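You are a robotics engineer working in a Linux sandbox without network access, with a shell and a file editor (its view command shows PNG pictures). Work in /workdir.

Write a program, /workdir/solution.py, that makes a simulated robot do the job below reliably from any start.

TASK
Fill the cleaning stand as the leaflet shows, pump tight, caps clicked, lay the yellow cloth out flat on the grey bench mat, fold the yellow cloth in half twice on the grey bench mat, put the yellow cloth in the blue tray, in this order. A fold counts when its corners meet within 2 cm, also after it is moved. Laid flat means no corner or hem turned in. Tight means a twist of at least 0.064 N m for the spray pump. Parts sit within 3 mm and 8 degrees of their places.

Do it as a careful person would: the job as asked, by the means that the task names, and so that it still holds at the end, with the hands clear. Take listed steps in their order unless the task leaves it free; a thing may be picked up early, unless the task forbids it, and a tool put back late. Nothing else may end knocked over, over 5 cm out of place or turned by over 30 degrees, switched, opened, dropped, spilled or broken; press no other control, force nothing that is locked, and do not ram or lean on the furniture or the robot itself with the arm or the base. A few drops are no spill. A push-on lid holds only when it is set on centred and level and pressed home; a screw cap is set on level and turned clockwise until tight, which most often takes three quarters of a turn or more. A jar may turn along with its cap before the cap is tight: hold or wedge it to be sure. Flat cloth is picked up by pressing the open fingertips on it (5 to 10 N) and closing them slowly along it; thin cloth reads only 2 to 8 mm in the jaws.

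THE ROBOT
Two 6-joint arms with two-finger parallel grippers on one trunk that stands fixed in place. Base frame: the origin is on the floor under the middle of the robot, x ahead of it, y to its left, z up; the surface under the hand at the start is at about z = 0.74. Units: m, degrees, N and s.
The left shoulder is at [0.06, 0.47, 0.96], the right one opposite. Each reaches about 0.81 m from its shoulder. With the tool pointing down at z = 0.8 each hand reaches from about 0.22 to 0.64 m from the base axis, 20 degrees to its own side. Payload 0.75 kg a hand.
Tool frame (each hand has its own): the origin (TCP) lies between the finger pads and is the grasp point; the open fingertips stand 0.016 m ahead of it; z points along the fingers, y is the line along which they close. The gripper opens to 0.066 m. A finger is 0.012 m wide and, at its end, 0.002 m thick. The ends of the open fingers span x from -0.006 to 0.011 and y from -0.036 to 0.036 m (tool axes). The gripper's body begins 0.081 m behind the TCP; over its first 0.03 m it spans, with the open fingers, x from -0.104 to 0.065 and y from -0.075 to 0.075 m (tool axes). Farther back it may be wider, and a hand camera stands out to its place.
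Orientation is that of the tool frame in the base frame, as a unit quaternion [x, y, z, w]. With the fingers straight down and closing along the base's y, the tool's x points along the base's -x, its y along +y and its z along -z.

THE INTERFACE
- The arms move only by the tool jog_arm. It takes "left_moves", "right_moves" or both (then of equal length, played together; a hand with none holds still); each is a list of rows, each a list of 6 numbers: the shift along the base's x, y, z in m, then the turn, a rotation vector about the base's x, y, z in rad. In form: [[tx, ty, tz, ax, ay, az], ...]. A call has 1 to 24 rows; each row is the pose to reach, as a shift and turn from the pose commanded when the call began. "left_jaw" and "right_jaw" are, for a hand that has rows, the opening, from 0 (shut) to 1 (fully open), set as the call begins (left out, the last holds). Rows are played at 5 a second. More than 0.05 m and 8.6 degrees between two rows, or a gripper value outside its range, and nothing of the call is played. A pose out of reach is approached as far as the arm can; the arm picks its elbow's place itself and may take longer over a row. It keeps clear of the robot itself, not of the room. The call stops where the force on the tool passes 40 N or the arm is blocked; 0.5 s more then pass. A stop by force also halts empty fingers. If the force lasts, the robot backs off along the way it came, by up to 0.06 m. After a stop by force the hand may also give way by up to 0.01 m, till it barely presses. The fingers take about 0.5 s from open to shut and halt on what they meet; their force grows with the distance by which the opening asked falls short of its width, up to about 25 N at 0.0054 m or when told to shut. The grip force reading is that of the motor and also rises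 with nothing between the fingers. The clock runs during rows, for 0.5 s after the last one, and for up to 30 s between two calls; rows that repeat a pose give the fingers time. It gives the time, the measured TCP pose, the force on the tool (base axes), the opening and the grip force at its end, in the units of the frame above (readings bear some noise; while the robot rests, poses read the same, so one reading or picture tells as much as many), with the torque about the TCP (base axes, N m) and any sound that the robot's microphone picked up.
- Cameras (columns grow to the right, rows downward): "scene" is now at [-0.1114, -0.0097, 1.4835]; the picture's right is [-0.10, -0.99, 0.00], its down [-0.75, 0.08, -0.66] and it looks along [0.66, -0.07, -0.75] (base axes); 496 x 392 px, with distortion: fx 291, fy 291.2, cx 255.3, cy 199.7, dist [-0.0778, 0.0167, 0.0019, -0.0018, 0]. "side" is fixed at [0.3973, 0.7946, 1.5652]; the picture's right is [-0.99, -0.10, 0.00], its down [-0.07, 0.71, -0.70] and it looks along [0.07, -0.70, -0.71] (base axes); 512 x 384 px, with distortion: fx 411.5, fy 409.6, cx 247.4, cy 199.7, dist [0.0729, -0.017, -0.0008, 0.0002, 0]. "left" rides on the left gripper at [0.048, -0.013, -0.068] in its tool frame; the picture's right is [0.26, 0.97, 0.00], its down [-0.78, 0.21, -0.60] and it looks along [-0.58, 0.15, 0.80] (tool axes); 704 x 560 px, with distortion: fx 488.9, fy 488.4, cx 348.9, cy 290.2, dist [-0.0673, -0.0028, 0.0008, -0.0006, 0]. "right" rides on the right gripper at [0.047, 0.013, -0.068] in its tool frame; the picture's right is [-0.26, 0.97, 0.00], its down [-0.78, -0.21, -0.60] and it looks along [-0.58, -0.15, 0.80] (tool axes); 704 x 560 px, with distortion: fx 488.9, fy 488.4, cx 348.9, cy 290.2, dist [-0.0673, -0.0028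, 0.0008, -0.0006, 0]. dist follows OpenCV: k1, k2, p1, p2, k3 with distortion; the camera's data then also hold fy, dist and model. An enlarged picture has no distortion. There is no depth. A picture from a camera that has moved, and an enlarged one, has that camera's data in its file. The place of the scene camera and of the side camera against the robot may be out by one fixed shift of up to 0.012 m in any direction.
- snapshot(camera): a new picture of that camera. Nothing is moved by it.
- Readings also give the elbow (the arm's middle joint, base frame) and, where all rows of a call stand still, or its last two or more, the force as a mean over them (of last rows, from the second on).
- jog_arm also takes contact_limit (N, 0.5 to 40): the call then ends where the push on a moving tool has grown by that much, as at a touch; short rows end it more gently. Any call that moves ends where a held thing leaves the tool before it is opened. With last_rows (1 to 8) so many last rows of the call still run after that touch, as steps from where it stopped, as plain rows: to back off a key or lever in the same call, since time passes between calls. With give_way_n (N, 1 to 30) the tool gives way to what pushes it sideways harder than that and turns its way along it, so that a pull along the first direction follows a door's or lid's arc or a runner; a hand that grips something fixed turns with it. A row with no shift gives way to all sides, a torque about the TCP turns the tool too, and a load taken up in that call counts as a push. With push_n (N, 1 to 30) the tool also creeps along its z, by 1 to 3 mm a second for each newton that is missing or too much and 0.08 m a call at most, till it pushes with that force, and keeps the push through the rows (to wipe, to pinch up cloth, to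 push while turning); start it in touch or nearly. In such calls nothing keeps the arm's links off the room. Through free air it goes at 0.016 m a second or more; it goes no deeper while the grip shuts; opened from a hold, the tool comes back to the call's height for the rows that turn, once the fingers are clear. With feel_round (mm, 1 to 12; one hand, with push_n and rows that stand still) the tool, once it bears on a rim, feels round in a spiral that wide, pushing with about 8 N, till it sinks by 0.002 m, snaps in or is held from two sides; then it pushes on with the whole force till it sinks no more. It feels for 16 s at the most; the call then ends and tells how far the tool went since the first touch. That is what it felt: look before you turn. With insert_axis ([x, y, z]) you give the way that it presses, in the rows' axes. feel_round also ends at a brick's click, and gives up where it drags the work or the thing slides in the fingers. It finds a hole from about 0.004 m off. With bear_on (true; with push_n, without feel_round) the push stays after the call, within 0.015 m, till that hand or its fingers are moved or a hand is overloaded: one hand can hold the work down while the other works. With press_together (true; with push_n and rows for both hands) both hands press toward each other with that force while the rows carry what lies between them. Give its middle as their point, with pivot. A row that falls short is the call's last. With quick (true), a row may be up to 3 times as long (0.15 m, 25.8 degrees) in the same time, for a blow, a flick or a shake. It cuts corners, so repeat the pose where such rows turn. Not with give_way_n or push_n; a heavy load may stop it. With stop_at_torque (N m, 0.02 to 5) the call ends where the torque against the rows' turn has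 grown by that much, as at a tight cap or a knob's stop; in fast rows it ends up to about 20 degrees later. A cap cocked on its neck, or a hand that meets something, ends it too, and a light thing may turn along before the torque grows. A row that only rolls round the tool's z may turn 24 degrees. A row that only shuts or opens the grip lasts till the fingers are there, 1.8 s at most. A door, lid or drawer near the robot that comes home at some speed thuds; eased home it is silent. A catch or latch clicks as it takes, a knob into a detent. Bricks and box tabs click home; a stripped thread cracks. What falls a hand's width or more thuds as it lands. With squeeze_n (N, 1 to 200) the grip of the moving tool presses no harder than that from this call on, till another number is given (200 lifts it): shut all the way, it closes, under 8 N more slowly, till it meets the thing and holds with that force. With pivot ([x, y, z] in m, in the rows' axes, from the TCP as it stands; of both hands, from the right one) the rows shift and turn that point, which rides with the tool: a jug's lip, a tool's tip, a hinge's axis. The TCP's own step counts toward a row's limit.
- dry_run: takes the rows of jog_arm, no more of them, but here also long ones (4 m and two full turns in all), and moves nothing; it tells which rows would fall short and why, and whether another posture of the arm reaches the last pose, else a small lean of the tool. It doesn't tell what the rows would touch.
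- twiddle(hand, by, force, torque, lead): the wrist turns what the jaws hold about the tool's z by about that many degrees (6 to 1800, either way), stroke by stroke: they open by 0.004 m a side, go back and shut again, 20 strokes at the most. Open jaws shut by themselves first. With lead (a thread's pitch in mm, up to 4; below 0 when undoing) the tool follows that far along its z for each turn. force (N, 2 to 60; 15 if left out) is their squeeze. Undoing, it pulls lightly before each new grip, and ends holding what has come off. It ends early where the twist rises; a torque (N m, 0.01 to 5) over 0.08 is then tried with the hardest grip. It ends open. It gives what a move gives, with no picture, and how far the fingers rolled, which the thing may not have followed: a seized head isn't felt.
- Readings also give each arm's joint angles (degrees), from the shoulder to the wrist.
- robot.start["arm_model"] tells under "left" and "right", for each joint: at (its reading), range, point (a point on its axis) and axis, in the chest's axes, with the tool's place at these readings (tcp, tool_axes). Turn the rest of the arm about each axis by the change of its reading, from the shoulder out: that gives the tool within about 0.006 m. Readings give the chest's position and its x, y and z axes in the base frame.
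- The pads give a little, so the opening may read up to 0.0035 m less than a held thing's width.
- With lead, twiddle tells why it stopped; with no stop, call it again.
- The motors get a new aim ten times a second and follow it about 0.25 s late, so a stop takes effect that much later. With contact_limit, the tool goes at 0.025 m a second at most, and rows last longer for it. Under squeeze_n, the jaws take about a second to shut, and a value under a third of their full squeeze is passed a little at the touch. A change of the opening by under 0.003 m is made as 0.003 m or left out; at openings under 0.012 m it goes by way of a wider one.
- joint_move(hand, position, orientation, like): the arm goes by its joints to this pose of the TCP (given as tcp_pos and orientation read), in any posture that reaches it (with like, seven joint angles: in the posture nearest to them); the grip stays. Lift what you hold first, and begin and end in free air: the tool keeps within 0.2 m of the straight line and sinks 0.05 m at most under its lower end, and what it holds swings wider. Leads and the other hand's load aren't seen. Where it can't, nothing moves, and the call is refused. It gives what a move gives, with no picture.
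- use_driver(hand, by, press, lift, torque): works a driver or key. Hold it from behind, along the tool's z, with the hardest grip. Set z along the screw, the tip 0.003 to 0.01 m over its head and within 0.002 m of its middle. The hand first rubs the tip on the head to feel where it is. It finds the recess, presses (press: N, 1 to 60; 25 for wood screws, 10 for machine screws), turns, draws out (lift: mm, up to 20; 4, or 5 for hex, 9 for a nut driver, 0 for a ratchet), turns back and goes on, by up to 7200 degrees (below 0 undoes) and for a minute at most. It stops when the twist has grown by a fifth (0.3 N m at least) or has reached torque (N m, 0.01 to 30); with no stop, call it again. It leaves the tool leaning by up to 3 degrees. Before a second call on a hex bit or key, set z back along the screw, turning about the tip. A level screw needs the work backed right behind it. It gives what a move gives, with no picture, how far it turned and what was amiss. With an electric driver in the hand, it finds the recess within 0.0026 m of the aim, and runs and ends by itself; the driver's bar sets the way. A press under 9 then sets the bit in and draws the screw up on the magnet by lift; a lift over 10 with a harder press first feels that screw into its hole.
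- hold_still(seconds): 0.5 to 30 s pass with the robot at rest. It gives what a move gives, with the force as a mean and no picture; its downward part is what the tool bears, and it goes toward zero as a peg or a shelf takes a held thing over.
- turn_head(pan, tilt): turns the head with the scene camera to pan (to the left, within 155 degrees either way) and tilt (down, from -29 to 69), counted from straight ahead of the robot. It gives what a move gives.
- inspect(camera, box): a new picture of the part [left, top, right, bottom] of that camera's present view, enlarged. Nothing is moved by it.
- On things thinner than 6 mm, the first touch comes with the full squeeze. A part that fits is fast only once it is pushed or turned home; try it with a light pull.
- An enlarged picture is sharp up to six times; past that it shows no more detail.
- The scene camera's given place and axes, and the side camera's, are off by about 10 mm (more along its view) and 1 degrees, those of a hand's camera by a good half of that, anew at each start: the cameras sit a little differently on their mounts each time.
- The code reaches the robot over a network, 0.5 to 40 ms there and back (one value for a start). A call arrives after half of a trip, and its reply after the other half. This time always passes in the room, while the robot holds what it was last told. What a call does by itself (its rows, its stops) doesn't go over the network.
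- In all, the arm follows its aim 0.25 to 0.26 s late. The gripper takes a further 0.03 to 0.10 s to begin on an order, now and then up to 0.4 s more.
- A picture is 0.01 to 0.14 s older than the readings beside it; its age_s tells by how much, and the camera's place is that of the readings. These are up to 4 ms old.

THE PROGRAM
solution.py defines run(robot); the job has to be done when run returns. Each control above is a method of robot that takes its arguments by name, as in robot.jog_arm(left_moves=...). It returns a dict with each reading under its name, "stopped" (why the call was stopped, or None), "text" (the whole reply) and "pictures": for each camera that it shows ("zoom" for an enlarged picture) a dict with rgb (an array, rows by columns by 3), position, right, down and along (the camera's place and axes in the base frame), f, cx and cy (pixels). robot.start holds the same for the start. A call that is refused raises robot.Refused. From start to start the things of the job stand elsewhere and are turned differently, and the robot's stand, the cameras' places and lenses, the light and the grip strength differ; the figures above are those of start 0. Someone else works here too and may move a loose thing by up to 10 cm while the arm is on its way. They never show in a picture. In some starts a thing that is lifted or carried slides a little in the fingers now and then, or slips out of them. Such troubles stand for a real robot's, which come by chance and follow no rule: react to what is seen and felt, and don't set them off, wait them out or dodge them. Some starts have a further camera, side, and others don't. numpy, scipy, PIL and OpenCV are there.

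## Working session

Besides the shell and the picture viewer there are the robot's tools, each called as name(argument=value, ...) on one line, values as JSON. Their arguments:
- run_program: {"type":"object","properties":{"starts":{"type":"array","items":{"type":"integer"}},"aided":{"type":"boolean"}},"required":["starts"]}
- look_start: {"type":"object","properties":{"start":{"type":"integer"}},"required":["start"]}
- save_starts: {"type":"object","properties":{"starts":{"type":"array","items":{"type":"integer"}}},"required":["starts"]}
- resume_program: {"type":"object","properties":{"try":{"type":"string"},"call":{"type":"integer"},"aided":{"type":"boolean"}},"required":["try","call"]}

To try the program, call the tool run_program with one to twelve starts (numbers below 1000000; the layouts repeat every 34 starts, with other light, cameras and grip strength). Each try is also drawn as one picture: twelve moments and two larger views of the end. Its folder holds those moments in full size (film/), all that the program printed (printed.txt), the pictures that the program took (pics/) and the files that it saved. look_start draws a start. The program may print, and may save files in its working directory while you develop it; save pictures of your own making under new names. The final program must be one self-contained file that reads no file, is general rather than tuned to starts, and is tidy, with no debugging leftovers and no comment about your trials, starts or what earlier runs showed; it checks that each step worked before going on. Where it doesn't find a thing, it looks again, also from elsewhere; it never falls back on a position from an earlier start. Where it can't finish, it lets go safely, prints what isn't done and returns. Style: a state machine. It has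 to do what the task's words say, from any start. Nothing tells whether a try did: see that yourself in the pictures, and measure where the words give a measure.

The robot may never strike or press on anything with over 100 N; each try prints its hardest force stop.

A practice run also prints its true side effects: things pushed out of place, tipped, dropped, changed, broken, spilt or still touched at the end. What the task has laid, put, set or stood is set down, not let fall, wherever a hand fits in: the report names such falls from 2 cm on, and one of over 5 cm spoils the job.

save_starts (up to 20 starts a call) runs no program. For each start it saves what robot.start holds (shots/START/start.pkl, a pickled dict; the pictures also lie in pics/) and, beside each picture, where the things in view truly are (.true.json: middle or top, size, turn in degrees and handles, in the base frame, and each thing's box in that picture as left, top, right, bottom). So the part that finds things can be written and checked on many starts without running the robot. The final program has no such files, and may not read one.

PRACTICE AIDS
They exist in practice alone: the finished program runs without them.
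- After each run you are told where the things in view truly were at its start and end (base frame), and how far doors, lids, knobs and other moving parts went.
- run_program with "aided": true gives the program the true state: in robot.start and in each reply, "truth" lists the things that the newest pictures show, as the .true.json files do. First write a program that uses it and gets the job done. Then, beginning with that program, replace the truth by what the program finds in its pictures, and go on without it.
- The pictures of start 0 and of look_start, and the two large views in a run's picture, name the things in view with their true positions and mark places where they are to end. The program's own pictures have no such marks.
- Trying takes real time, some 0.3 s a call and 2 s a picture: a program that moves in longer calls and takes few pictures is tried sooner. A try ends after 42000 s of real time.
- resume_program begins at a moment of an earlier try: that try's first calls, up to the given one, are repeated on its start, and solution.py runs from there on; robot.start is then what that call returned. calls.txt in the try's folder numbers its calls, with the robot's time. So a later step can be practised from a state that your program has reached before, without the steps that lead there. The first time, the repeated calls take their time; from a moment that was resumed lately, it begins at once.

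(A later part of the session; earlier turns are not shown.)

```bash
cd /workdir && cat parts/p85_cloth.py
```

```text
# ---------------------------------------------------------------- holding the cloth

TIP = Pose(FINGERTIP, np.eye(3))
PEEK = Pose([0.028, 0, -0.09], np.eye(3))
# How far a hand with the cloth in it may lean outward from its shoulder and sideways, the least first.
LEANS = sorted(itertools.product(np.arange(-24, 77, 4) * DEG, np.arange(-32, 33, 8) * DEG),
               key=lambda lean: np.hypot(lean[0], 1.5 * lean[1]))
SIDE = {"left": 1, "right": -1}
AHEAD, LEFT = np.eye(3)[:2]
LEAST_GAP, GOOD_GAP = 0.036, 0.06  # between the two arms


def cheapest(planner, options):
    """The plan, without its cost, for the best of the options; the planner raises Trouble where it finds none."""
    plans = []
    for option in options:
        with suppress(Trouble):
            plans.append(planner(*option))
    if not plans:
        raise Trouble("the cloth is out of reach")
    return min(plans, key=lambda plan: plan[0])[1:]


def gap_between(points, others):
    return min(cKDTree(points).query(others, distance_upper_bound=GOOD_GAP)[0].min(), GOOD_GAP)


def patch(corner, first, second):
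    """Points all over the parallelogram that two sides span from a corner."""
    shares = np.linspace(0, 1, 16)
    return (corner + shares[:, None, None] * first + shares[:, None] * second).reshape(-1, 3)


class Pinch:
    """A hold on a hem: one fingertip starts just outside it, the other one a bite inside."""

    def __init__(self, hem, inward, bite, layers=1):
        self.inward, self.bite, self.layers, self.opening = inward, bite, layers, bite + 0.008
        self.spot = at_height(hem + inward * (bite - self.opening / 2), TABLE)
        self.tool, self.yaw, self.pinned = None, 0.0, None
        self.flap, self.beside = bite, 0.0

    def tool_at(self, yaw, tilt):
        """The tool with its open fingertips on the table, the outer one lower by the cloth's thickness."""
        R = tool_down(yaw, tilt)
        R = turn(np.cross(self.closing(R), UP) * (self.layers * LAYER - 0.001) / self.opening) @ R
        return Pose(at_height(self.spot - R @ FINGERTIP, TABLE + fingertip_drop(R, self.opening)), R)

    def closing(self, R):
        """The way from the outer finger to the inner one."""
        return R[:, 1] * np.sign(R[:, 1] @ self.inward)

    def shift(self, shift):
        self.spot, self.tool = self.spot + at_height(shift, 0), self.tool.shifted(at_height(shift, 0))


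class Holder(Mover):
    """Takes hold of the cloth, carries it and lets it go."""

    def __init__(self, bench):
        super().__init__(bench)
        self.holding = []

    def look(self, layers=1):
        """The cloth's whole outline, with the hands out of the way."""
        self.park()
        rough = Outline(self.cell.view("scene"))
        view = self.cell.view("scene", rough.points, 0.04)
        self.bench.mark_cloth([view])
        return Outline(view, layers)

    def tip(self, hand):
        return self.cell.arms[hand].pose * TIP

    def arms_gap(self, poses, width):
        """How far the arms keep from each other, truly or as the robot reckons it from its readings."""
        if len(poses) < 2:
            return np.inf
        read = {hand: forward(hand, inverse(hand, poses[hand]) - self.cell.calibration.offsets(hand)) for hand in HANDS}
        return min(gap_between(*(arm_skin(hand, both[hand], width) for hand in HANDS)) for both in (poses, read))

    def ways_to(self, hand, pinch, most_skew, end):
        """Costs, yaws and tool poses for a pinch, the plainest first; end is a place and a turn for the wrist to get to."""
        ways = [(abs(tilt) + abs(skew) * 45 / max(most_skew, 45), bearing(pinch.inward) + (skew + flip) * DEG, tilt * DEG)
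                for skew in range(-most_skew, most_skew + 1, 15) for flip in (-90, 90) for tilt in range(-30, 46, 5)]
        for cost, yaw, tilt in sorted(ways):
            tool = pinch.tool_at(yaw, tilt)
            if all(within_reach(hand, pose, 20 * DEG) for pose in (tool, tool * PEEK)):
                first = inverse(hand, tool)[5]
                last = inverse(hand, Pose(end[0], tool_down(yaw + end[1])))[5] if end else first
                if not end or abs(last) < 150 * DEG and abs(last - first) < np.pi:
                    room = self.bench.arm_room(hand, tool, pinch.opening, ["cloth"])
                    if room > 0.001 and self.bench.arm_room(hand, tool * PEEK, JAW_SPAN, ["cloth"]) > 0.008:
                        yield cost + posture_cost(hand, tool) + abs(last) / DEG / 10 + 15 * (room < 0.005), yaw, tool

    def plan_pinches(self, pinches, most_skew, ends=None):
        """Give the pinches the best tool poses that go together; returns what they cost."""
        ways = [[(*way, arm_skin(hand, way[2], pinch.opening)) for way in itertools.islice(
            self.ways_to(hand, pinch, most_skew, ends and ends[hand]), 8 if len(pinches) == 1 else 60)]
            for hand, pinch in pinches.items()]
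        best = np.inf, None
        for choice in sorted(itertools.product(*ways), key=lambda choice: sum(way[0] for way in choice)):
            cost = sum(way[0] for way in choice)
            if cost < best[0] and (len(choice) == 1 or gap_between(choice[0][3], choice[1][3]) > LEAST_GAP):
                gap = min(self.arms_gap({hand: way[2] * back for hand, way in zip(pinches, choice)}, width)
                          for back, width in ((UNTURNED, 0.045), (PEEK, JAW_SPAN)))
                cost += 1.5 * max(GOOD_GAP - gap, 0) / MM
                best = (cost, choice) if gap > LEAST_GAP and cost < best[0] else best
        if not best[1]:
            raise Trouble("the cloth is out of reach")
        for pinch, way in zip(pinches.values(), best[1]):
            pinch.yaw, pinch.tool = way[1:3]
        return best[0]

    def held_at(self, hand, tip, R):
        """The tool with its fingertips there that leans least from R, within reach and clear of the things."""
        outward = unit(at_height(tip - SHOULDER[hand], 0))
        for out, aside in LEANS:
            pose = Pose(tip, turn(np.cross(outward, UP) * out + outward * aside) @ R) * TIP.inverse()
            roll, pitch = inverse(hand, pose)[3:5]
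            if (within_reach(hand, pose, 22 * DEG) and abs(roll) < 70 * DEG and 23 * DEG < pitch < 116 * DEG
                    and self.bench.arm_room(hand, pose, 0.025, ["cloth"]) > 0.003):
                return pose
        raise Trouble(f"the {hand} hand cannot hold the cloth where it has to")

    def shifted_hold(self, hand, shift):
        """The tool with its fingertips shifted from where they are, or as near to that as the arm gets."""
        tip = self.tip(hand).shifted(shift)
        try:
            return self.held_at(hand, tip.p, tip.R)
        except Trouble:
            return pulled_in(hand, tip * TIP.inverse())

    def posed(self, pinches, tips, turning=0.0, upright=True):
        """Tool poses that have the pinched spots at these places, turned by that much; two hands lean apart."""
        middle = np.mean(list(tips.values()), 0)
        for apart in (12, 24, 36) if upright else (0, 8, 16):
            poses = {hand: self.held_at(hand, tips[hand], turn(np.cross(unit(middle - tips[hand]), UP) * apart * DEG)
                                        @ rot_z(turning) @ (tool_down(pinch.yaw) if upright else pinch.tool.R))
                     for hand, pinch in pinches.items()}
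            if self.arms_gap(poses, 0.02) > LEAST_GAP:
                return poses
        raise Trouble("the hands would come too near each other")

    def sweep(self, waypoints, step=0.03):
        """Lead the fingertips straight from one set of tool poses to the next, and check that they keep the cloth."""
        if not waypoints:
            return
        arms = self.cell.arms
        paths = {hand: [arms[hand].pose] for hand in waypoints[0]}
        for poses in waypoints:
            legs = {hand: (path[-1] * TIP, poses[hand] * TIP) for hand, path in paths.items()}
            shares = max((eased(start.offset_to(end), step) for start, end in legs.values()), key=len)
            for hand, (start, end) in legs.items():
                paths[hand] += [start.toward(end, share) * TIP.inverse() for share in shares]
        self.cell.follow({hand: path[1:] for hand, path in paths.items()})
        note("  swept", [(hand, (arms[hand].pose.p - path[-1].p) * 1e3, arms[hand].width) for hand, path in paths.items()])
        if any(arms[hand].width < 0.0008 for hand in self.holding):
            raise Trouble("the cloth has slipped out of the fingers")

    def peek(self, pinches):
        """Go above the pinches with open fingers; returns the outline that each hand's camera sees."""
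        self.park(set(HANDS) - set(pinches))
        self.travel({hand: pinch.tool * PEEK for hand, pinch in pinches.items()}, JAW_SPAN)
        return {hand: Outline(self.cell.view(hand), pinch.layers) for hand, pinch in pinches.items()}

    def take(self, pinches):
        """Press the open fingertips on the cloth, close them along it and lift it a little."""
        cell, arms = self.cell, self.cell.arms
        above = {z: {hand: pinch.tool.shifted(UP * z * MM) for hand, pinch in pinches.items()} for z in (70, 35, 20, 1)}
        cell.move_both(above[70], 0.03, {hand: pinch.opening for hand, pinch in pinches.items()}, squeeze_n=200)
        self.sweep([above[20]], 0.02)
        self.sweep([above[1]], 0.008)
        self.press_down(pinches)
        for hand, pinch in pinches.items():
            pinch.pinned = self.tip(hand).p + pinch.closing(arms[hand].pose.R) * arms[hand].width / 2
        self.holding = list(pinches)
        self.close_slowly(pinches)
        note("  pinched", [(hand, (arms[hand].pose.p - pinches[hand].tool.p) * 1e3, arms[hand].width) for hand in pinches])
        self.sweep([above[35]], 0.015)
        for hand in pinches:
            if not arms[hand].anchored:
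                cell.anchor(hand, arms[hand].pose.shifted(UP * 0.015))
        probe("taken")

    def press_down(self, pinches):
        """Push harder, a few newtons at a time, till the fingertips are down and sink no more."""
        arms, pressing = self.cell.arms, list(pinches)
        for _ in range(4):
            before = {hand: arms[hand].pose.p[2] for hand in pressing}
            self.cell.play({hand: [arms[hand].aim + arms[hand].pushing(-UP * 4)] for hand in pressing})
            note("  press", [(hand, (arms[hand].pose.p - pinches[hand].tool.p) * 1e3, arms[hand].force) for hand in pressing])
            pressing = [hand for hand in pressing if arms[hand].force[2] < 12
                        and not before[hand] - 0.0015 < arms[hand].pose.p[2] < pinches[hand].tool.p[2] + 0.002]
            if not pressing:
                break

    def close_slowly(self, pinches):
        for share in (0.65, 0.3, 0):
            self.cell.grip({hand: pinch.opening * share for hand, pinch in pinches.items()}, 1 if share else 2)

    def let_go(self, outward=np.zeros(3)):
        """Open the fingers, stroke the held hem that way, and lift them off."""
        hands = self.holding
        self.cell.grip({hand: self.cell.arms[hand].width + 0.018 for hand in hands}, 2, squeeze_n=200)
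        self.holding = []
        self.sweep([{hand: self.shifted_hold(hand, outward + UP * rise) for hand in hands} for rise in (0.008, 0.07)], 0.02)

    def put_down(self):
        """Lower whatever is held of the cloth, and let go of it."""
        hands, self.holding = [hand for hand in self.holding if self.cell.arms[hand].width > 0.0008], []
        if hands:
            self.sweep([{hand: self.shifted_hold(hand, UP * (TABLE + 0.03 - self.tip(hand).p[2])) for hand in hands}])
            self.holding = hands
            self.let_go()


# ---------------------------------------------------------------- spreading the cloth

BITE, BESIDE = 0.035, 0.016
HANGING = CLOTH_SIDE - BITE
# The way of a single held corner, from the work place: high enough for the cloth to hang free, then down to its near left.
TRAIL = np.array([[0.15, 0, 0.42], [0.24, -0.12, 0.4], [0.18, -0.05, 0.27], [0.035, 0.125, 0.014]])


def turning_to_square(left, right):
    """How far two corners have to be turned to lie side by side."""
    return wrap(np.pi / 2 - bearing(left.place - right.place))


def laying_line(start, end, hanging):
    """Distances along the table and heights through which a hanging cloth is laid down taut, with a drag at first."""
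    slack = max(start - end - hanging - 0.02, 0)
    return [(start, hanging + 0.002), (start - 0.028, hanging - 0.01), (start - slack - 0.06, hanging - 0.04),
            (end + 0.06, 0.06), (end, 0.014)]


class Spreader(Holder):
    """Gets the cloth flat by hanging it from two corners, or by drawing one corner out."""

    def __init__(self, bench):
        super().__init__(bench)
        self.chance = np.random.default_rng(0)
        self.area_when_hung = 0.0

    def near_edge(self):
        """How near to the robot the cloth may lie on the mat."""
        return max(self.bench.mat_point(0.008, 0)[0], PLATFORM_EDGE[0] + 0.085)

    def crowding(self, points):
        """How much the things crowd a cloth that covers these points."""
        return sum(max(0, 1 - thing.distance(points + UP * 0.01).min() / 0.04) ** 2 for thing in self.bench.others())

    def work_place(self):
        """The middle of the near hem, for a cloth that lies clear of the things and near to both hands."""
        square = patch(-LEFT * CLOTH_SIDE / 2, AHEAD * CLOTH_SIDE, LEFT * CLOTH_SIDE)
        near, tray = self.near_edge(), self.bench.things["tray"].pose.p
        places = [np.array([near + x, tray[1] + y, TABLE]) for x in (0, 0.01) for y in np.arange(0.24, 0.42, 0.005)]
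        return min(places, key=lambda place: self.crowding(square + place) + abs(place[1]) - place[0])

    def choices(self, outline, place, stuck):
        """The corners and pairs of corners by which to take the cloth, each with its worth."""
        def trust(corner):
            return 0.1 + 0.9 * corner.quality

        options = []
        for corner in outline.corners:
            pull = at_height(place + LEFT * 0.13 - corner.place, 0)
            gain = ramp(length(pull), 0.03, 0.1) * (1 - 0.5 * unit(pull) @ corner.inward) / 1.5
            options.append((trust(corner) * (1 + corner.sharpness if stuck else 0.25 * gain + 0.02), (corner,)))
        for pair in itertools.permutations(outline.corners, 2):
            if 0.12 < length(pair[0].place - pair[1].place) < 0.33:
                run = min(outline.run_between(*pair), outline.run_between(*pair[::-1]))
                ease = 1 - 0.15 * abs(turning_to_square(*pair)) - (pair[0].place[0] + pair[1].place[0]) / 2 + place[0]
                options.append((trust(pair[0]) * trust(pair[1]) * ease * (0.1 + np.exp(-((run - CLOTH_SIDE) / 0.07) ** 2)), pair))
        return options

    def open_up(self, outline, boldness):
        """Do the likeliest thing to get the cloth flat; with more boldness, unlikelier things get their turn.

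        A cloth that is still small after it has hung from two corners, and no larger than before, is stuck in itself.
< truncated lines 282-299 >
...)
            self.take(pinches)
            self.sweep(waypoints)
            if len(corners) == 2:
                self.lay_out(pinches, place, turning_to_square(*corners))
                self.area_when_hung = outline.area * (len(self.holding) == 2)
            self.let_go(-AHEAD * 0.01)
            return
        raise Trouble("no corner of the cloth is within reach")

    def plan_drag(self, hand, place, corner, stuck):
        """One hand draws a corner to the near left of the work place; a stuck cloth is hung and turned on the way."""
        goal, far = place + TRAIL[-1], place + TRAIL[1] if stuck else corner.place
        turning = wrap(bearing(far - goal) - bearing(corner.inward))
        turning = wrap(2 * turning + np.pi) / 2 if stuck else np.clip(turning, -70 * DEG, 70 * DEG)
        pinches = {hand: Pinch(corner.place, corner.inward, self.chance.uniform(0.02, 0.03) if stuck else 0.044)}
        cost, spot = self.plan_pinches(pinches, 15 if stuck else 90, {hand: (goal, turning)}), pinches[hand].spot
        if stuck:
            stations = zip([(spot + place + TRAIL[0]) / 2, *(place + TRAIL)], (0, 0.5, 1, 1, 1))
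        else:
            rise = 0.03 + 0.12 * ramp(unit(goal - spot) @ corner.inward, 0, 0.7)
            stations = [(spot + (goal - spot) * share + UP * z, share) for share, z in ((0.2, rise), (0.6, rise), (1, 0))]
        return cost, pinches, [self.posed(pinches, {hand: tip}, turning * share) for tip, share in stations]

    def plan_hang(self, place, *pair):
        """Both hands lift a corner each, and bring them side by side over the work place."""
        turning, along = turning_to_square(*pair), unit(pair[0].place - pair[1].place)
        if abs(turning) > 125 * DEG:
            raise Trouble("the arms would cross")
        pinches = {}
        for hand, corner in zip(HANDS, pair):
            hem = corner.edges[np.argmax(corner.edges @ along * -SIDE[hand])]
            inward = np.cross(hem, UP) * np.sign(np.cross(hem, UP) @ corner.inward)
            pinches[hand] = Pinch(corner.place + (corner.inward @ hem) * hem * BESIDE * 1.4, inward, BITE)
        self.plan_pinches(pinches, 90, {hand: (place + LEFT * SIDE[hand] * 0.135, turning) for hand in HANDS})
        start, gap = (pinches["left"].spot + pinches["right"].spot) / 2, length(pinches["left"].spot - pinches["right"].spot)
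        waypoints = []
        for share, z in ((0, 0.12), (0.3, 0.2), (0.65, 0.27), (1, HANGING + 0.055)):
            middle, half = start + (place + AHEAD * 0.15 - start) * share + UP * z, (gap + (0.19 - gap) * share) / 2
            tips = {hand: middle + rot_z(turning * share) @ along * SIDE[hand] * half for hand in HANDS}
            waypoints.append(self.posed(pinches, tips, turning * share))
        self.plan_lay(pinches, place, 0.13, turning)
        return pinches, waypoints

    def level_with(self, pinches, place, half, turning, ahead, z):
        """Tool poses for a hem that hangs square to the work place."""
        return self.posed(pinches, {hand: place + [ahead, SIDE[hand] * half, z] for hand in HANDS}, turning)

    def plan_lay(self, pinches, place, half, turning):
        """The way on which the hanging cloth is laid down toward the robot, from as far ahead as there is room."""
        hem = np.outer(np.linspace(-1, 1, 16) * CLOTH_SIDE / 2, LEFT) + place + UP * 0.01
        for ahead in np.arange(0.36, 0.265, -0.01):
            if self.bench.room(hem + AHEAD * ahead, ["cloth", "tray"]).min() > 0.008:
                spots = [(ahead, HANGING + 0.03)] + laying_line(ahead, min(BITE, ahead - 0.28), HANGING)
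                try:
                    return [self.level_with(pinches, place, half, turning, *spot) for spot in spots]
                except Trouble:
                    continue
        raise Trouble("there is no room to lay the cloth out")

    def half_gap(self):
        return length(self.tip("left").p - self.tip("right").p) / 2

    def pull_taut(self, pinches, place, turning):
        """Take the hands apart till the cloth holds them back; returns whether it did within one side's length."""
        lags = []
        for half in np.arange(0.103, CLOTH_SIDE / 2 + 0.005, 0.007):
            self.sweep([self.level_with(pinches, place, half, turning, 0.15, HANGING + 0.055)])
            lags.append(half - self.half_gap())
            note("  stretch", half * 2e3, self.half_gap() * 2e3)
            if lags[-1] > min(min(lags) + 0.003, 0.006):
                return True
        return False

    def lay_out(self, pinches, place, turning):
        """Pull the held hem taut and lay the cloth down; corners that prove to be opposite are not laid side by side."""
        taut = self.pull_taut(pinches, place, turning)
        probe("hang")
        if not taut:
            self.cell.grip({"left": 0.04}, 2)
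            self.holding = ["right"]
            self.park(["left"])
            self.sweep([self.posed({"right": pinches["right"]}, {"right": tip}, turning) for tip in place + TRAIL])
            return
        waypoints = self.plan_lay(pinches, place, self.half_gap() - 0.001, turning)
        note("  lay from", (waypoints[0]["left"] * TIP).p[0] - place[0])
        self.sweep(waypoints[:1], 0.025)
        self.cell.grip(dict.fromkeys(HANDS, 0), 3)
        self.sweep(waypoints[1:], 0.015)
        probe("laid")


# ---------------------------------------------------------------- folding the cloth and putting it away

FLAP_LOSS = {1: 0.003, 2: 0.003}  # by how much the hem lands short of where it was pinched, for so many layers
STACK_BITE = 0.052


class Folder(Spreader):
    """Folds the flat cloth corner to corner, and lays the folded cloth in the tray."""

    def __init__(self, bench):
        super().__init__(bench)
        self.open_sides = [-LEFT, AHEAD]

    def near_pinches(self, quad, layers, ends=None):
        """Pinches for both hands by the corners of the quad's near side."""
        along = unit(quad[1] - quad[0])
        pinches = {hand: Pinch(corner + along * SIDE[hand] * BESIDE, np.cross(UP, along), BITE, layers)
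                   for hand, corner in zip(HANDS, quad)}
        self.plan_pinches(pinches, 15, ends)
        return pinches

    def strip_places(self):
        """The corners of strips that the first fold may leave, pointing ahead, the handiest first."""
        places, near = [], self.near_edge()
        for y, skew in itertools.product(np.arange(-0.15, 0.05, 0.01), np.arange(-24, 1, 6) * DEG):
            ahead, left = heading(skew) * CLOTH_SIDE, heading(skew + np.pi / 2) * CLOTH_SIDE / 2
            corner = np.array([near + left[0] / 2, y, TABLE]) - left / 2
            cost = self.crowding(patch(corner - 0.25 * left, ahead, 1.3 * left)) + 4 * abs(y + 0.06) + 0.8 * abs(skew)
            places.append((cost, corner + np.array([left, 0 * left, ahead, ahead + left])))
        return [quad for _, quad in sorted(places, key=lambda place: place[0])]

    def plan_first_fold(self, quad):
        """Pinches on the near hem, the way on which the far half is then laid down sideways, and where it ends."""
        for strip in self.strip_places()[:12]:
            ends, along = strip[1:3], unit(strip[2] - strip[1])
            turning, left = wrap(bearing(along) - bearing(quad[1] - quad[0])), np.cross(UP, along)
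            with suppress(Trouble):
                self.near_pinches(strip, 2)
                pinches = self.near_pinches(quad, 1, {hand: (end, turning) for hand, end in zip(HANDS, ends)})
                spots = np.array([pinch.spot for pinch in pinches.values()])
                half, above = (spots[0] - spots[1]) / 2, ends.mean(0) - left * 0.045
                rise = [spots.mean(0) + AHEAD * x + UP * z for x, z in ((0.04, 0.13), (0.11, HANGING + 0.03))]
                stations = [(middle, 0) for middle in rise]
                stations += [(at_height(rise[1] + (above - rise[1]) * share, TABLE + HANGING + 0.045), share)
                             for share in (1 / 3, 2 / 3, 1)]
                stations += [(ends.mean(0) + left * back + UP * z, 1) for back, z in (
                    (-0.045, HANGING + 0.002), (-0.017, HANGING - 0.01), (0.045, HANGING - 0.04), (0.16, 0.115))]
                return pinches, [self.posed(pinches, {hand: middle + rot_z(turning * share) @ half * SIDE[hand] * 0.99
                                                      for hand in HANDS}, turning * share) for middle, share in stations], ends
        raise Trouble("there is no room to fold the cloth")

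    def plan_second_fold(self, quad):
        """Pinches on the strip's near end, the way on which they draw it a little nearer, and where its far end then is."""
        pinches = self.near_pinches(quad, 2)
        spots, ahead = np.mean([pinch.spot for pinch in pinches.values()], 0), unit(quad[2:].mean(0) - quad[:2].mean(0))
        shift = ahead * min(0.01, 0.31 - spots[0])
        self.posed(pinches, {hand: pinch.spot + shift + ahead * 0.19 + UP * 0.02 for hand, pinch in pinches.items()}, upright=False)
        lifted = self.posed(pinches, {hand: pinch.spot + shift + UP * 0.09 for hand, pinch in pinches.items()}, upright=False)
        return pinches, [lifted], quad[[3, 2]] + shift - ahead * 0.07

    def sight_corner(self, hand, outline, pinch, place, inward):
        """The corner that a pinch belongs to, as the hand's camera sees it; the pinch is moved along with it."""
        seen = corner_near([outline], place, inward, 0.02)
        note("  corner", hand, None if seen is None else (seen - place) * 1e3)
        if seen is not None:
            pinch.shift(seen - place)
            return seen
        line = pinch.spot + np.outer(np.arange(-0.06, 0.02, 0.001), pinch.inward) + UP * pinch.layers * LAYER
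        hem = line[outline.view.pick(outline.mask, outline.view.project(line)).argmax()]
        off = (hem - pinch.spot) @ pinch.inward + pinch.bite - pinch.opening / 2
        if abs(off) > 0.015:
            raise Trouble("the cloth is not where it was")
        pinch.shift(pinch.inward * off)
        return place + pinch.inward * off

    def sight_ends(self, guesses, way, reach, layers):
        """Where the ends of the side that lies on the table are, as far as the head's or the hands' cameras see them."""
        along = unit(guesses[1] - guesses[0])
        inwards, found = [unit(along * side - way) for side in (1, -1)], [None, None]
        for cameras in (["scene"], HANDS):
            if any(place is None for place in found):
                outlines = [Outline(self.cell.view(camera, *((guesses, 0.08) if camera == "scene" else ())), layers)
                            for camera in cameras]
                found = [corner_near(outlines, guess, inward, reach) if place is None else place
                         for place, guess, inward in zip(found, guesses, inwards)]
                note("  ends", cameras, [f if f is None else (f - g)[:2] * 1e3 for f, g in zip(found, guesses)])
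                probe("ends", found)
        shifts = [place - guess for place, guess in zip(found, guesses) if place is not None]
        return np.array(found) if len(shifts) == 2 else guesses + sum(shifts)

    def take_corners(self, quad, pinches):
        """Take the near side, and note how far from its corners each hand holds it."""
        along, inward = unit(quad[1] - quad[0]), pinches["left"].inward
        corners = [self.sight_corner(hand, near, pinches[hand], corner, unit(inward + along * SIDE[hand]))
                   for (hand, near), corner in zip(self.peek(pinches).items(), quad)]
        self.take(pinches)
        for pinch, corner in zip(pinches.values(), corners):
            pinch.flap, pinch.beside = (pinch.pinned - corner) @ inward, (pinch.pinned - corner) @ along
        note("  flaps", {h: (p.flap * 1e3, p.beside * 1e3, self.cell.arms[h].width * 1e3) for h, p in pinches.items()})

    def fold(self, quad, pinches, waypoints, ends):
        """Take the near side along the waypoints, then lay its corners on those of the opposite side."""
        layers = pinches["left"].layers
        sense = -1 if layers == 1 else 1

        def short_of(back, z):
            """Tool poses that far short of where the held corners would come to lie on the ends."""
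            tips = {hand: end + along * pinch.beside - way * (pinch.flap - FLAP_LOSS[layers] + back)
                    for (hand, pinch), end in zip(pinches.items(), ends)}
            return self.posed(pinches, {hand: at_height(tip, TABLE + z) for hand, tip in tips.items()},
                              wrap(bearing(along) - bearing(quad[1] - quad[0])), upright=layers == 1)

        note("  FOLD", layers, ends, {h: (bearing(-p.tool.R[:, 0]) / DEG, angle_between(p.tool.R[:, 2], -UP) / DEG) for h, p in pinches.items()})
        self.take_corners(quad, pinches)
        self.sweep(waypoints[:-4], 0.025)
        self.sweep(waypoints[-4:], 0.015)
        landing = [(0.06, 0.08), (0.012, 0.02 + 2 * layers * LAYER), (0, 0.009 + 2 * layers * LAYER)]
        for reach, stations in ((0.06, [(0.125, 0.115)]), (0.025, landing)):
            way = np.cross(UP, unit(ends[1] - ends[0])) * sense
            ends = self.sight_ends(ends, way, reach, layers)
            along = unit(ends[1] - ends[0])
            way = np.cross(UP, along) * sense
            self.sweep([short_of(*station) for station in stations], 0.013)
        probe("folded")
        self.let_go(way * 0.015)
        self.open_sides[layers - 1] = way

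    def stow(self, outline):
        """Lift the folded cloth by its four corners and lay it down along the tray's diagonal."""
        quad, tray = outline.quad(), self.bench.things["tray"].pose
        corner = quad[(quad @ sum(self.open_sides)).argmax()]
        inward, diagonal = unit(quad.mean(0) - corner), 2 * length(quad.mean(0) - corner)
        way = max((tray.R @ heading(angle * DEG) for angle in range(45, 360, 90)), key=lambda way: -way @ inward)
        turning = wrap(bearing(-way) - bearing(inward))
        pinch = Pinch(corner, inward, STACK_BITE, 4)
        pinches, hanging = {"right": pinch}, diagonal - STACK_BITE
        self.plan_pinches(pinches, 15, {"right": (tray.p, turning)})
        waypoints = [self.posed(pinches, {"right": pinch.spot + inward * 0.03 + UP * (hanging + 0.05)})]
        line = [(0.125, hanging + 0.04)] + laying_line(0.125, STACK_BITE - 0.01 - diagonal / 2, hanging)
        waypoints += [self.posed(pinches, {"right": tray.p - way * back + UP * (z + 0.016)}, turning) for back, z in line]
        self.sight_corner("right", self.peek(pinches)["right"], pinch, corner, inward)
        self.take(pinches)
        self.sweep(waypoints[:1], 0.015)
        probe("stack up")
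        self.sweep(waypoints[1:2], 0.02)
        self.sweep(waypoints[2:], 0.012)
        probe("stack down")
        self.let_go(way * 0.015)
        self.open_sides = [rot_z(turning) @ side for side in self.open_sides]
```

```bash
cd /workdir && cat parts/p90_job.py parts/p72_mover.py parts/p40_arm.py
```

```text
# ---------------------------------------------------------------- the state machine

STEPS = [("mount", "spray bottle"), ("mount", "spray pump"), ("tighten", "spray pump"), ("mount", "blue cap"),
         ("click", "blue cap"), ("mount", "dust brush"), ("mount", "swab tube"), ("mount", "green cap"),
         ("click", "green cap"), ("mount", "dust blower")]
CLOTH_STEPS = ["lay the cloth out flat", "fold the cloth", "fold the cloth again", "put the cloth in the tray"]
MOST_TRIES = {"survey": 3, "mount": 7, "tighten": 8, "click": 2, "spread": 24, "fold": 10, "stow": 5, "recover": 40}


def folds_shown(outline):
    """How many neat folds the cloth has by its outline, or None if it has no neat shape."""
    quad = outline.quad()
    sides, fill = sides_of(quad), outline.area / area_of(quad)
    note("  SHAPE", sides * 1e3, length(quad[:2] - quad[2:]) * 1e3, "fill %.3f area %.3f" % (fill, outline.area / 0.09),
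         [round(c.quality, 1) for c in outline.corners])
    short, long = sides[::2], sides[1::2]
    square = all(corner_near([outline], point, unit(quad.mean(0) - point), 0.012, 0.5) is not None for point in quad)
    if square and outline.area > 0.93 * CLOTH_SIDE ** 2 and sides.min() > 0.281 and sides.max() < 0.32:
        return 0
    if fill > 0.9 and long.min() > 0.27 and long.max() < 0.325 and short.min() > 0.12 and short.max() < 0.175:
        return 1
    if fill > 0.88 and sides.min() > 0.115 and sides.max() < 0.185:
        return 2
    return None


class Job:
    """Each state does one thing, checks it and returns the next state; any trouble leads to recover."""

    def __init__(self, robot):
        self.cell = Cell(robot)
        self.bench = Bench(self.cell)
        self.fitter, self.folder = Fitter(self.bench), Folder(self.bench)
        self.tries, self.fastened = Counter(), set()
        self.name, self.transfer, self.outline = None, None, None
        self.folds_made, self.cloth_done = 0, 0
        self.resume = self.survey

    def run(self):
        state = self.survey
        while state:
            try:
                note("STATE", state.__name__, self.name)
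                state = state()
            except Trouble as trouble:
                note(f"Trouble in {state.__name__}: {trouble}.")
                state = self.recover if self.may_try("recover") else self.finish

    def may_try(self, action, name=None):
        self.tries[action, name] += 1
        return self.tries[action, name] <= MOST_TRIES[action]

    def is_done(self, action, name):
        return name in (self.bench.mounted if action == "mount" else self.fastened)

    def survey(self):
        if not self.may_try("survey"):
            return self.finish
        for hand in HANDS:
            self.cell.anchor(hand, PARKED[hand])
        self.bench.survey()
        probe("survey")
        self.resume = self.choose
        return self.choose

    def choose(self):
        """The first step at the stand that is still to be done and may still be tried."""
        self.fastened &= self.bench.mounted
        for action, name in STEPS:
            base = MOUNTS[name][0] if action == "mount" else name
            if not self.is_done(action, name) and base in self.bench.mounted | {"stand"} and self.may_try(action, name):
                self.name = name
                return {"mount": self.fetch, "tighten": self.tighten, "click": self.click}[action]
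        self.resume = self.judge_cloth
        return self.judge_cloth

    def fetch(self):
        """Pick the part up; if that hand cannot mount it so, put it where it can be taken better."""
        fitter, bench = self.fitter, self.bench
        if self.name not in bench.things:
            self.search()
        self.transfer, direct = fitter.plan(self.name)
        between = self.transfer.place.tool * self.transfer.grip.held
        fitter.pick(self.transfer)
        if direct:
            return self.mount
        fitter.set_down(self.transfer.place.tool, between)
        return self.choose

    def search(self):
        """Look for a missing part with the hands' cameras, over another stretch of the mat each time."""
        self.fitter.park()
        stretch = (0.2, 0.45, 0.1, 0.65)[self.tries["mount", self.name] % 4]
        self.bench.refresh(self.bench.look_round(self.bench.mat_point(0.26, stretch)))
        if self.name not in self.bench.things:
            raise Trouble(f"the {self.name} is not in sight")

    def mount(self):
        fitter, name = self.fitter, self.name
        fitter.carry(self.transfer.place.tool.shifted(UP * (entry_of(name) + 0.025)))
        seat = fitter.insert()
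        fitter.let_go(self.transfer.grip.opening(0.009))
        fitter.check_mount(name, seat)
        probe("mounted", name)
        if name.endswith("cap") and "snap" in self.cell.heard:
            self.fastened.add(name)
        return self.choose

    def tighten(self):
        fitter = self.fitter
        fitter.tighten(wedge=min(8 + self.tries["tighten", self.name], 13))
        down = fitter.screwed_down()
        note("  screwed", fitter.feels_tight(), down * 1e3)
        probe("mounted", self.name)
        if fitter.feels_tight():
            fitter.twists.clear()
            if down > THREAD_TRAVEL:
                self.fastened.add(self.name)
        return self.choose

    def click(self):
        fitter, name = self.fitter, self.name
        clicked = fitter.press_home(name)
        fitter.check_mount(name, seat_of(name, self.bench.things[MOUNTS[name][0]]))
        probe("mounted", name)
        if clicked:
            self.fastened.add(name)
        return self.choose

    def judge_cloth(self):
        """Look how far the cloth has got; only folds that were made from the flat count."""
        self.outline = self.folder.look(2 ** self.folds_made)
        probe("judge")
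        folds = folds_shown(self.outline)
        if folds is None or folds > self.folds_made:
            self.cloth_done = self.folds_made = 0
            return self.spread if self.may_try("spread") else self.finish
        self.cloth_done = folds + 1
        if folds < 2:
            return self.fold if self.may_try("fold") else self.finish
        if np.abs(self.bench.things["tray"].pose.local(self.outline.points)[:, :2]).max() < 0.107:
            self.cloth_done = len(CLOTH_STEPS)
            return self.finish
        return self.stow if self.may_try("stow") else self.finish

    def spread(self):
        self.folder.open_up(self.outline, boldness=min(0.15 * (self.tries["spread", None] - 1), 1.0))
        return self.judge_cloth

    def fold(self):
        """Make the next fold; a cloth that lies where it cannot be folded is laid out anew."""
        folder, quad = self.folder, self.outline.quad()
        try:
            plan = (folder.plan_first_fold if self.cloth_done == 1 else folder.plan_second_fold)(quad)
        except Trouble as trouble:
            note("  no plan", trouble)
            return self.spread
        self.folds_made = self.cloth_done
        folder.fold(quad, *plan)
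        return self.judge_cloth

    def stow(self):
        self.bench.find_again("tray")
        self.folder.stow(self.outline)
        return self.judge_cloth

    def let_go_safely(self):
        self.folder.put_down()
        self.fitter.put_back()
        for hand in HANDS:
            self.fitter.withdraw(hand)

    def recover(self):
        """Empty the hands, take them out of the way, and look where things are now."""
        self.let_go_safely()
        if self.resume == self.choose:
            self.bench.refresh()
        return self.resume

    def finish(self):
        try:
            self.let_go_safely()
        except Trouble as trouble:
            note(f"The hands are not clear: {trouble}.")
        left = [f"{action} the {name}" for action, name in STEPS if not self.is_done(action, name)]
        left += CLOTH_STEPS[self.cloth_done:]
        note("Not done: " + ", ".join(left) + "." if left else "The job is done.")


def run(robot):
    Job(robot).run()
class Mover:
    """Takes the hands through free air."""

    def __init__(self, bench):
        self.bench, self.cell, self.planner = bench, bench.cell, Planner(bench)

    def travel(self, goals, width=None, load=None):
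        """Go to a pose for each hand, on a clear route; load is the grip on a part that comes along."""
        arms, paths = self.cell.arms, {}
        for hand, goal in goals.items():
            legs = self.planner.route(hand, arms[hand].pose, goal, max(arms[hand].width, width or 0), load)
            paths[hand] = [pose for leg in legs for pose in leg + leg[-1:]][:-1]
        self.cell.follow(paths, None if width is None else dict.fromkeys(goals, width))
        for hand, goal in goals.items():
            if length(arms[hand].pose.p - goal.p) > 0.009:
                self.cell.anchor(hand, goal)
            if length(arms[hand].pose.p - goal.p) > 0.014:
                raise Trouble(f"the {hand} hand falls short")

    def park(self, hands=HANDS):
        away = {hand: PARKED[hand] for hand in hands if length(self.cell.arms[hand].pose.p - PARKED[hand].p) > 0.03}
        if away:
            self.travel(away)

    def withdraw(self, hand):
        """Open the fingers and take the hand up and away, from wherever it has come to a stop."""
        arm = self.cell.arms[hand]
        if length(arm.pose.p - PARKED[hand].p) > 0.03:
            if arm.width < 0.055:
                self.cell.grip({hand: arm.width + 0.012}, 2, squeeze_n=200)
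            back = arm.pose * HOVER
            rise = UP * max(0, TABLE + 0.15 - arm.pose.p[2])
            high = pulled_in(hand, back.shifted(rise + 0.03 * unit(at_height(PARKED[hand].p - back.p, 0))))
            self.cell.play({hand: arm.aims_along(straight(hand, arm.pose, back, 0.012) + straight(hand, back, high, 0.025))})
            self.cell.anchor(hand, high)
            try:
                self.park([hand])
            except Trouble:
                self.cell.anchor(hand, PARKED[hand])


# ---------------------------------------------------------------- moving the arms

ROW_SHIFT, ROW_TURN, MOST_ROWS = 0.048, 8.3 * DEG, 24
COMPLIANCE = np.array([0.25, 0.14, 0.13, 0.8, 0.8, 5.0]) * DEG  # of each joint, per N m


def straight(hand, start, end, step):
    """Poses on the straight way, turning the way round that the wrist can go."""
    move = start.offset_to(end)
    if length(move[3:]) > 1.5:
        halfway = forward(hand, (inverse(hand, start) + inverse(hand, end)) / 2).R
        move[3:] = min(move[3:], move[3:] - 2 * np.pi * unit(move[3:]),
                       key=lambda way: length(rotvec_of(turn(way / 2) @ start.R @ halfway.T)))
    return [Pose(start.p + move[:3] * s, turn(move[3:] * s) @ start.R) for s in eased(move, step)]


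def by_joints(hand, start, end, step):
    """Poses on the way on which all joints turn evenly."""
    first, last = inverse(hand, start), inverse(hand, end)
    move = np.r_[start.offset_to(end)[:3], (last - first)[3:] * 1.2]
    return [forward(hand, first + (last - first) * s) for s in eased(move, step)]


def eased(move, step):
    """The shares of a move that its rows reach; a fast move ends on a short row."""
    rows = max(length(move[:3]) / step, length(move[3:]) / (7.5 * DEG))
    count = max(1, int(np.ceil(rows)))
    shares = np.arange(1, count + 1) / count
    return np.r_[shares[:-1], 1 - 0.2 / count, 1] if rows > 0.5 and step > 0.015 else shares


def fits_rows(hand, aims):
    """Whether each step between these joint aims is short enough for a row."""
    poses = [forward(hand, aim) for aim in aims]
    steps = np.array([start.offset_to(end) for start, end in zip(poses, poses[1:])])
    return length(steps[:, :3]).max() < ROW_SHIFT and length(steps[:, 3:]).max() < ROW_TURN


class Arm:
    """One arm: where it truly is, and how far its soft, rubbing joints have to be led."""

    def __init__(self, hand, calibration, reply):
        self.hand = hand
        self.calibration = calibration
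        self.read(reply)
        self.aim = self.q.copy()
        self.lean = np.zeros(6)
        self.anchored = False

    def read(self, reply):
        self.q = read_joints(self.hand, reply)
        self.width = reply[self.hand + "_grip_width"]
        self.force = np.array(reply[self.hand + "_contact_force"])
        self.torque = np.array(reply[self.hand + "_wrist_torque"])

    @property
    def pose(self):
        return forward(self.hand, self.q + self.calibration.offsets(self.hand))

    def give(self, q):
        """How far each joint sags under its aim, and the half width of its friction band."""
        _, wrist, tool, axes = chain(self.hand, q)
        lever = (length((wrist - SHOULDER[self.hand])[:2]) + length((tool.p - SHOULDER[self.hand])[:2])) / 2
        hanging = -np.cross(axes[3:5], tool.p - wrist)[:, 2]
        sag = np.array([0, 3.0 * lever - 0.15, 0.4, 1.7 * hanging[0], 1.7 * hanging[1] - 0.05, 0])
        band = np.array([0.2, 0.45 + 1.6 * lever, 0.5, 0.35, 0.3, 0.3])
        return sag * DEG, band * DEG

    def aims_along(self, poses):
        """Joint aims that lead the true tool through the poses."""
        aims, place = [], self.q.copy()
        for pose in poses:
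            q = inverse(self.hand, pose) - self.calibration.offsets(self.hand)
            sag, band = self.give(q)
            moves = np.abs(q - place) > 0.25 * DEG
            self.lean = np.where(moves, np.sign(q - place), self.lean * [0.5, 1, 0.8, 0.5, 0.5, 0.5])
            place = np.where(moves, q, place)
            aims.append(q - sag + self.lean * band)
        return aims

    def pushing(self, force):
        """The change of the joints' aims that makes a blocked tool push with that force."""
        return COMPLIANCE * (force @ jacobian(self.hand, self.q)[:3])


class Cell:
    """The robot with both arms and its cameras."""

    def __init__(self, robot):
        self.robot = robot
        self.calibration = Calibration()
        self.arms = {hand: Arm(hand, self.calibration, robot.start) for hand in HANDS}
        self.lens = dict(robot.start["pictures"])
        self.heard = ""

    def call(self, control, **arguments):
        try:
            reply = getattr(self.robot, control)(**arguments)
        except self.robot.Refused as refusal:
            raise Trouble(f"{control} was refused: {refusal}") from refusal
        for arm in self.arms.values():
            if arm.hand + "_tcp_pos" in reply:
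                arm.read(reply)
        self.heard += reply["text"]
        return reply

    def anchor(self, hand, pose):
        """Go there by the joints, through free air; afterwards the commanded pose is known."""
        arm = self.arms[hand]
        aim = arm.aims_along([pose])[-1]
        commanded = forward(hand, aim)
        self.call("joint_move", hand=hand, position=commanded.p.tolist(), like=readings_of(hand, aim).tolist(),
                  orientation=Rotation.from_matrix(commanded.R).as_quat().tolist())
        arm.aim, arm.anchored = aim, True

    def play(self, aims, jaws=None, **options):
        """Send joint aims, a list for each hand, as rows; returns why the robot stopped, if it did."""
        rows = {hand: [self.arms[hand].aim] for hand in aims}
        for k in range(max(len(own) for own in aims.values())):
            for parts in itertools.count(1):
                legs = {hand: np.linspace(rows[hand][-1], own[min(k, len(own) - 1)], parts + 1) for hand, own in aims.items()}
                if all(fits_rows(hand, leg) for hand, leg in legs.items()):
                    break
            for hand, leg in legs.items():
                rows[hand] += list(leg[1:])
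        pending = {hand: own[1:] for hand, own in rows.items()}
        stopped = None
        while any(pending.values()) and not stopped:
            arguments = dict(options)
            for hand in aims:
                arm, batch = self.arms[hand], pending[hand][:MOST_ROWS]
                start = forward(hand, arm.aim)
                arguments[hand + "_moves"] = [start.offset_to(forward(hand, aim)).tolist() for aim in batch]
                if jaws and hand in jaws:
                    arguments[hand + "_jaw"] = float(np.clip(jaws[hand] / JAW_SPAN, 0, 1))
                arm.aim, pending[hand] = batch[-1], pending[hand][MOST_ROWS:]
            reply = self.call("jog_arm", **arguments)
            stopped = reply["stopped"] or ("a pose was out of reach" if "out of reach" in reply["text"] else None)
        if stopped:
            for hand in aims:
                self.lose_anchor(hand)
        return stopped

    def lose_anchor(self, hand):
        """The robot has changed the arm's aim by itself, to about the one that keeps the arm where it is."""
        arm = self.arms[hand]
        arm.aim, arm.anchored = arm.q - arm.give(arm.q)[0], False

    def follow(self, paths, jaws=None, **options):
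        """Lead the hands through lists of true poses."""
        stopped = self.play({hand: self.arms[hand].aims_along(path) for hand, path in paths.items()}, jaws, **options)
        if stopped:
            raise Trouble("the move was stopped: " + stopped)

    def move(self, hand, pose, step=0.04, jaw=None, **options):
        self.move_both({hand: pose}, step, None if jaw is None else {hand: jaw}, **options)

    def move_both(self, poses, step=0.04, jaws=None, **options):
        self.follow({hand: straight(hand, self.arms[hand].pose, pose, step) for hand, pose in poses.items()}, jaws, **options)

    def grip(self, jaws, rows=1, **options):
        """Stand still while the fingers go to these openings."""
        self.play({hand: [self.arms[hand].aim] * rows for hand in jaws}, jaws, **options)

    def view(self, camera, around=None, margin=0.0):
        """A new picture, or the part of it around some points, enlarged, with a margin in metres."""
        if around is None:
            picture = self.lens[camera] = self.call("snapshot", camera=camera)["pictures"][camera]
        else:
            whole, points = self.placed(camera, self.lens[camera]), np.reshape(around, (-1, 3))
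            pixels = whole.project(points)
            half = np.ptp(pixels, axis=0) / 2 + margin / whole.pixel_size(points.mean(0))
            half = whole.size * np.clip((half / whole.size).max(), 1 / 12, 0.5)
            middle = np.clip((pixels.min(0) + pixels.max(0)) / 2, half, whole.size - half)
            box = np.rint(np.r_[middle - half, middle + half]).astype(int).tolist()
            picture = self.call("inspect", camera=camera, box=box)["pictures"]["zoom"]
        view = self.placed(camera, picture)
        view.postures = {hand: (arm.q, arm.width) for hand, arm in self.arms.items()}
        self.hide_arms(view)
        return view

    def placed(self, camera, picture):
        basis = given_pose(picture) if camera == "scene" else self.arms[camera].q
        return View(picture, camera, basis, self.calibration.camera_pose(camera, basis))

    def hide_arms(self, view):
        pieces = []
        for hand, (q, width) in view.postures.items():
            pieces += arm_pieces(hand, q + self.calibration.offsets(hand), width)[:6 if hand == view.camera else None]
        hide_pieces(view, pieces)


def looking_at(hand, place, yaw, target):
    """The tool pose at this place whose camera has the target between and above the fingers."""
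    pose = Pose(place, tool_down(yaw))
    for _ in range(3):
        camera = pose * CAMERA_MOUNT[hand]
        pose.R = turn_between(camera.R @ unit([0, -0.08, 1]), unit(target - camera.p)) @ pose.R
    return pose
```

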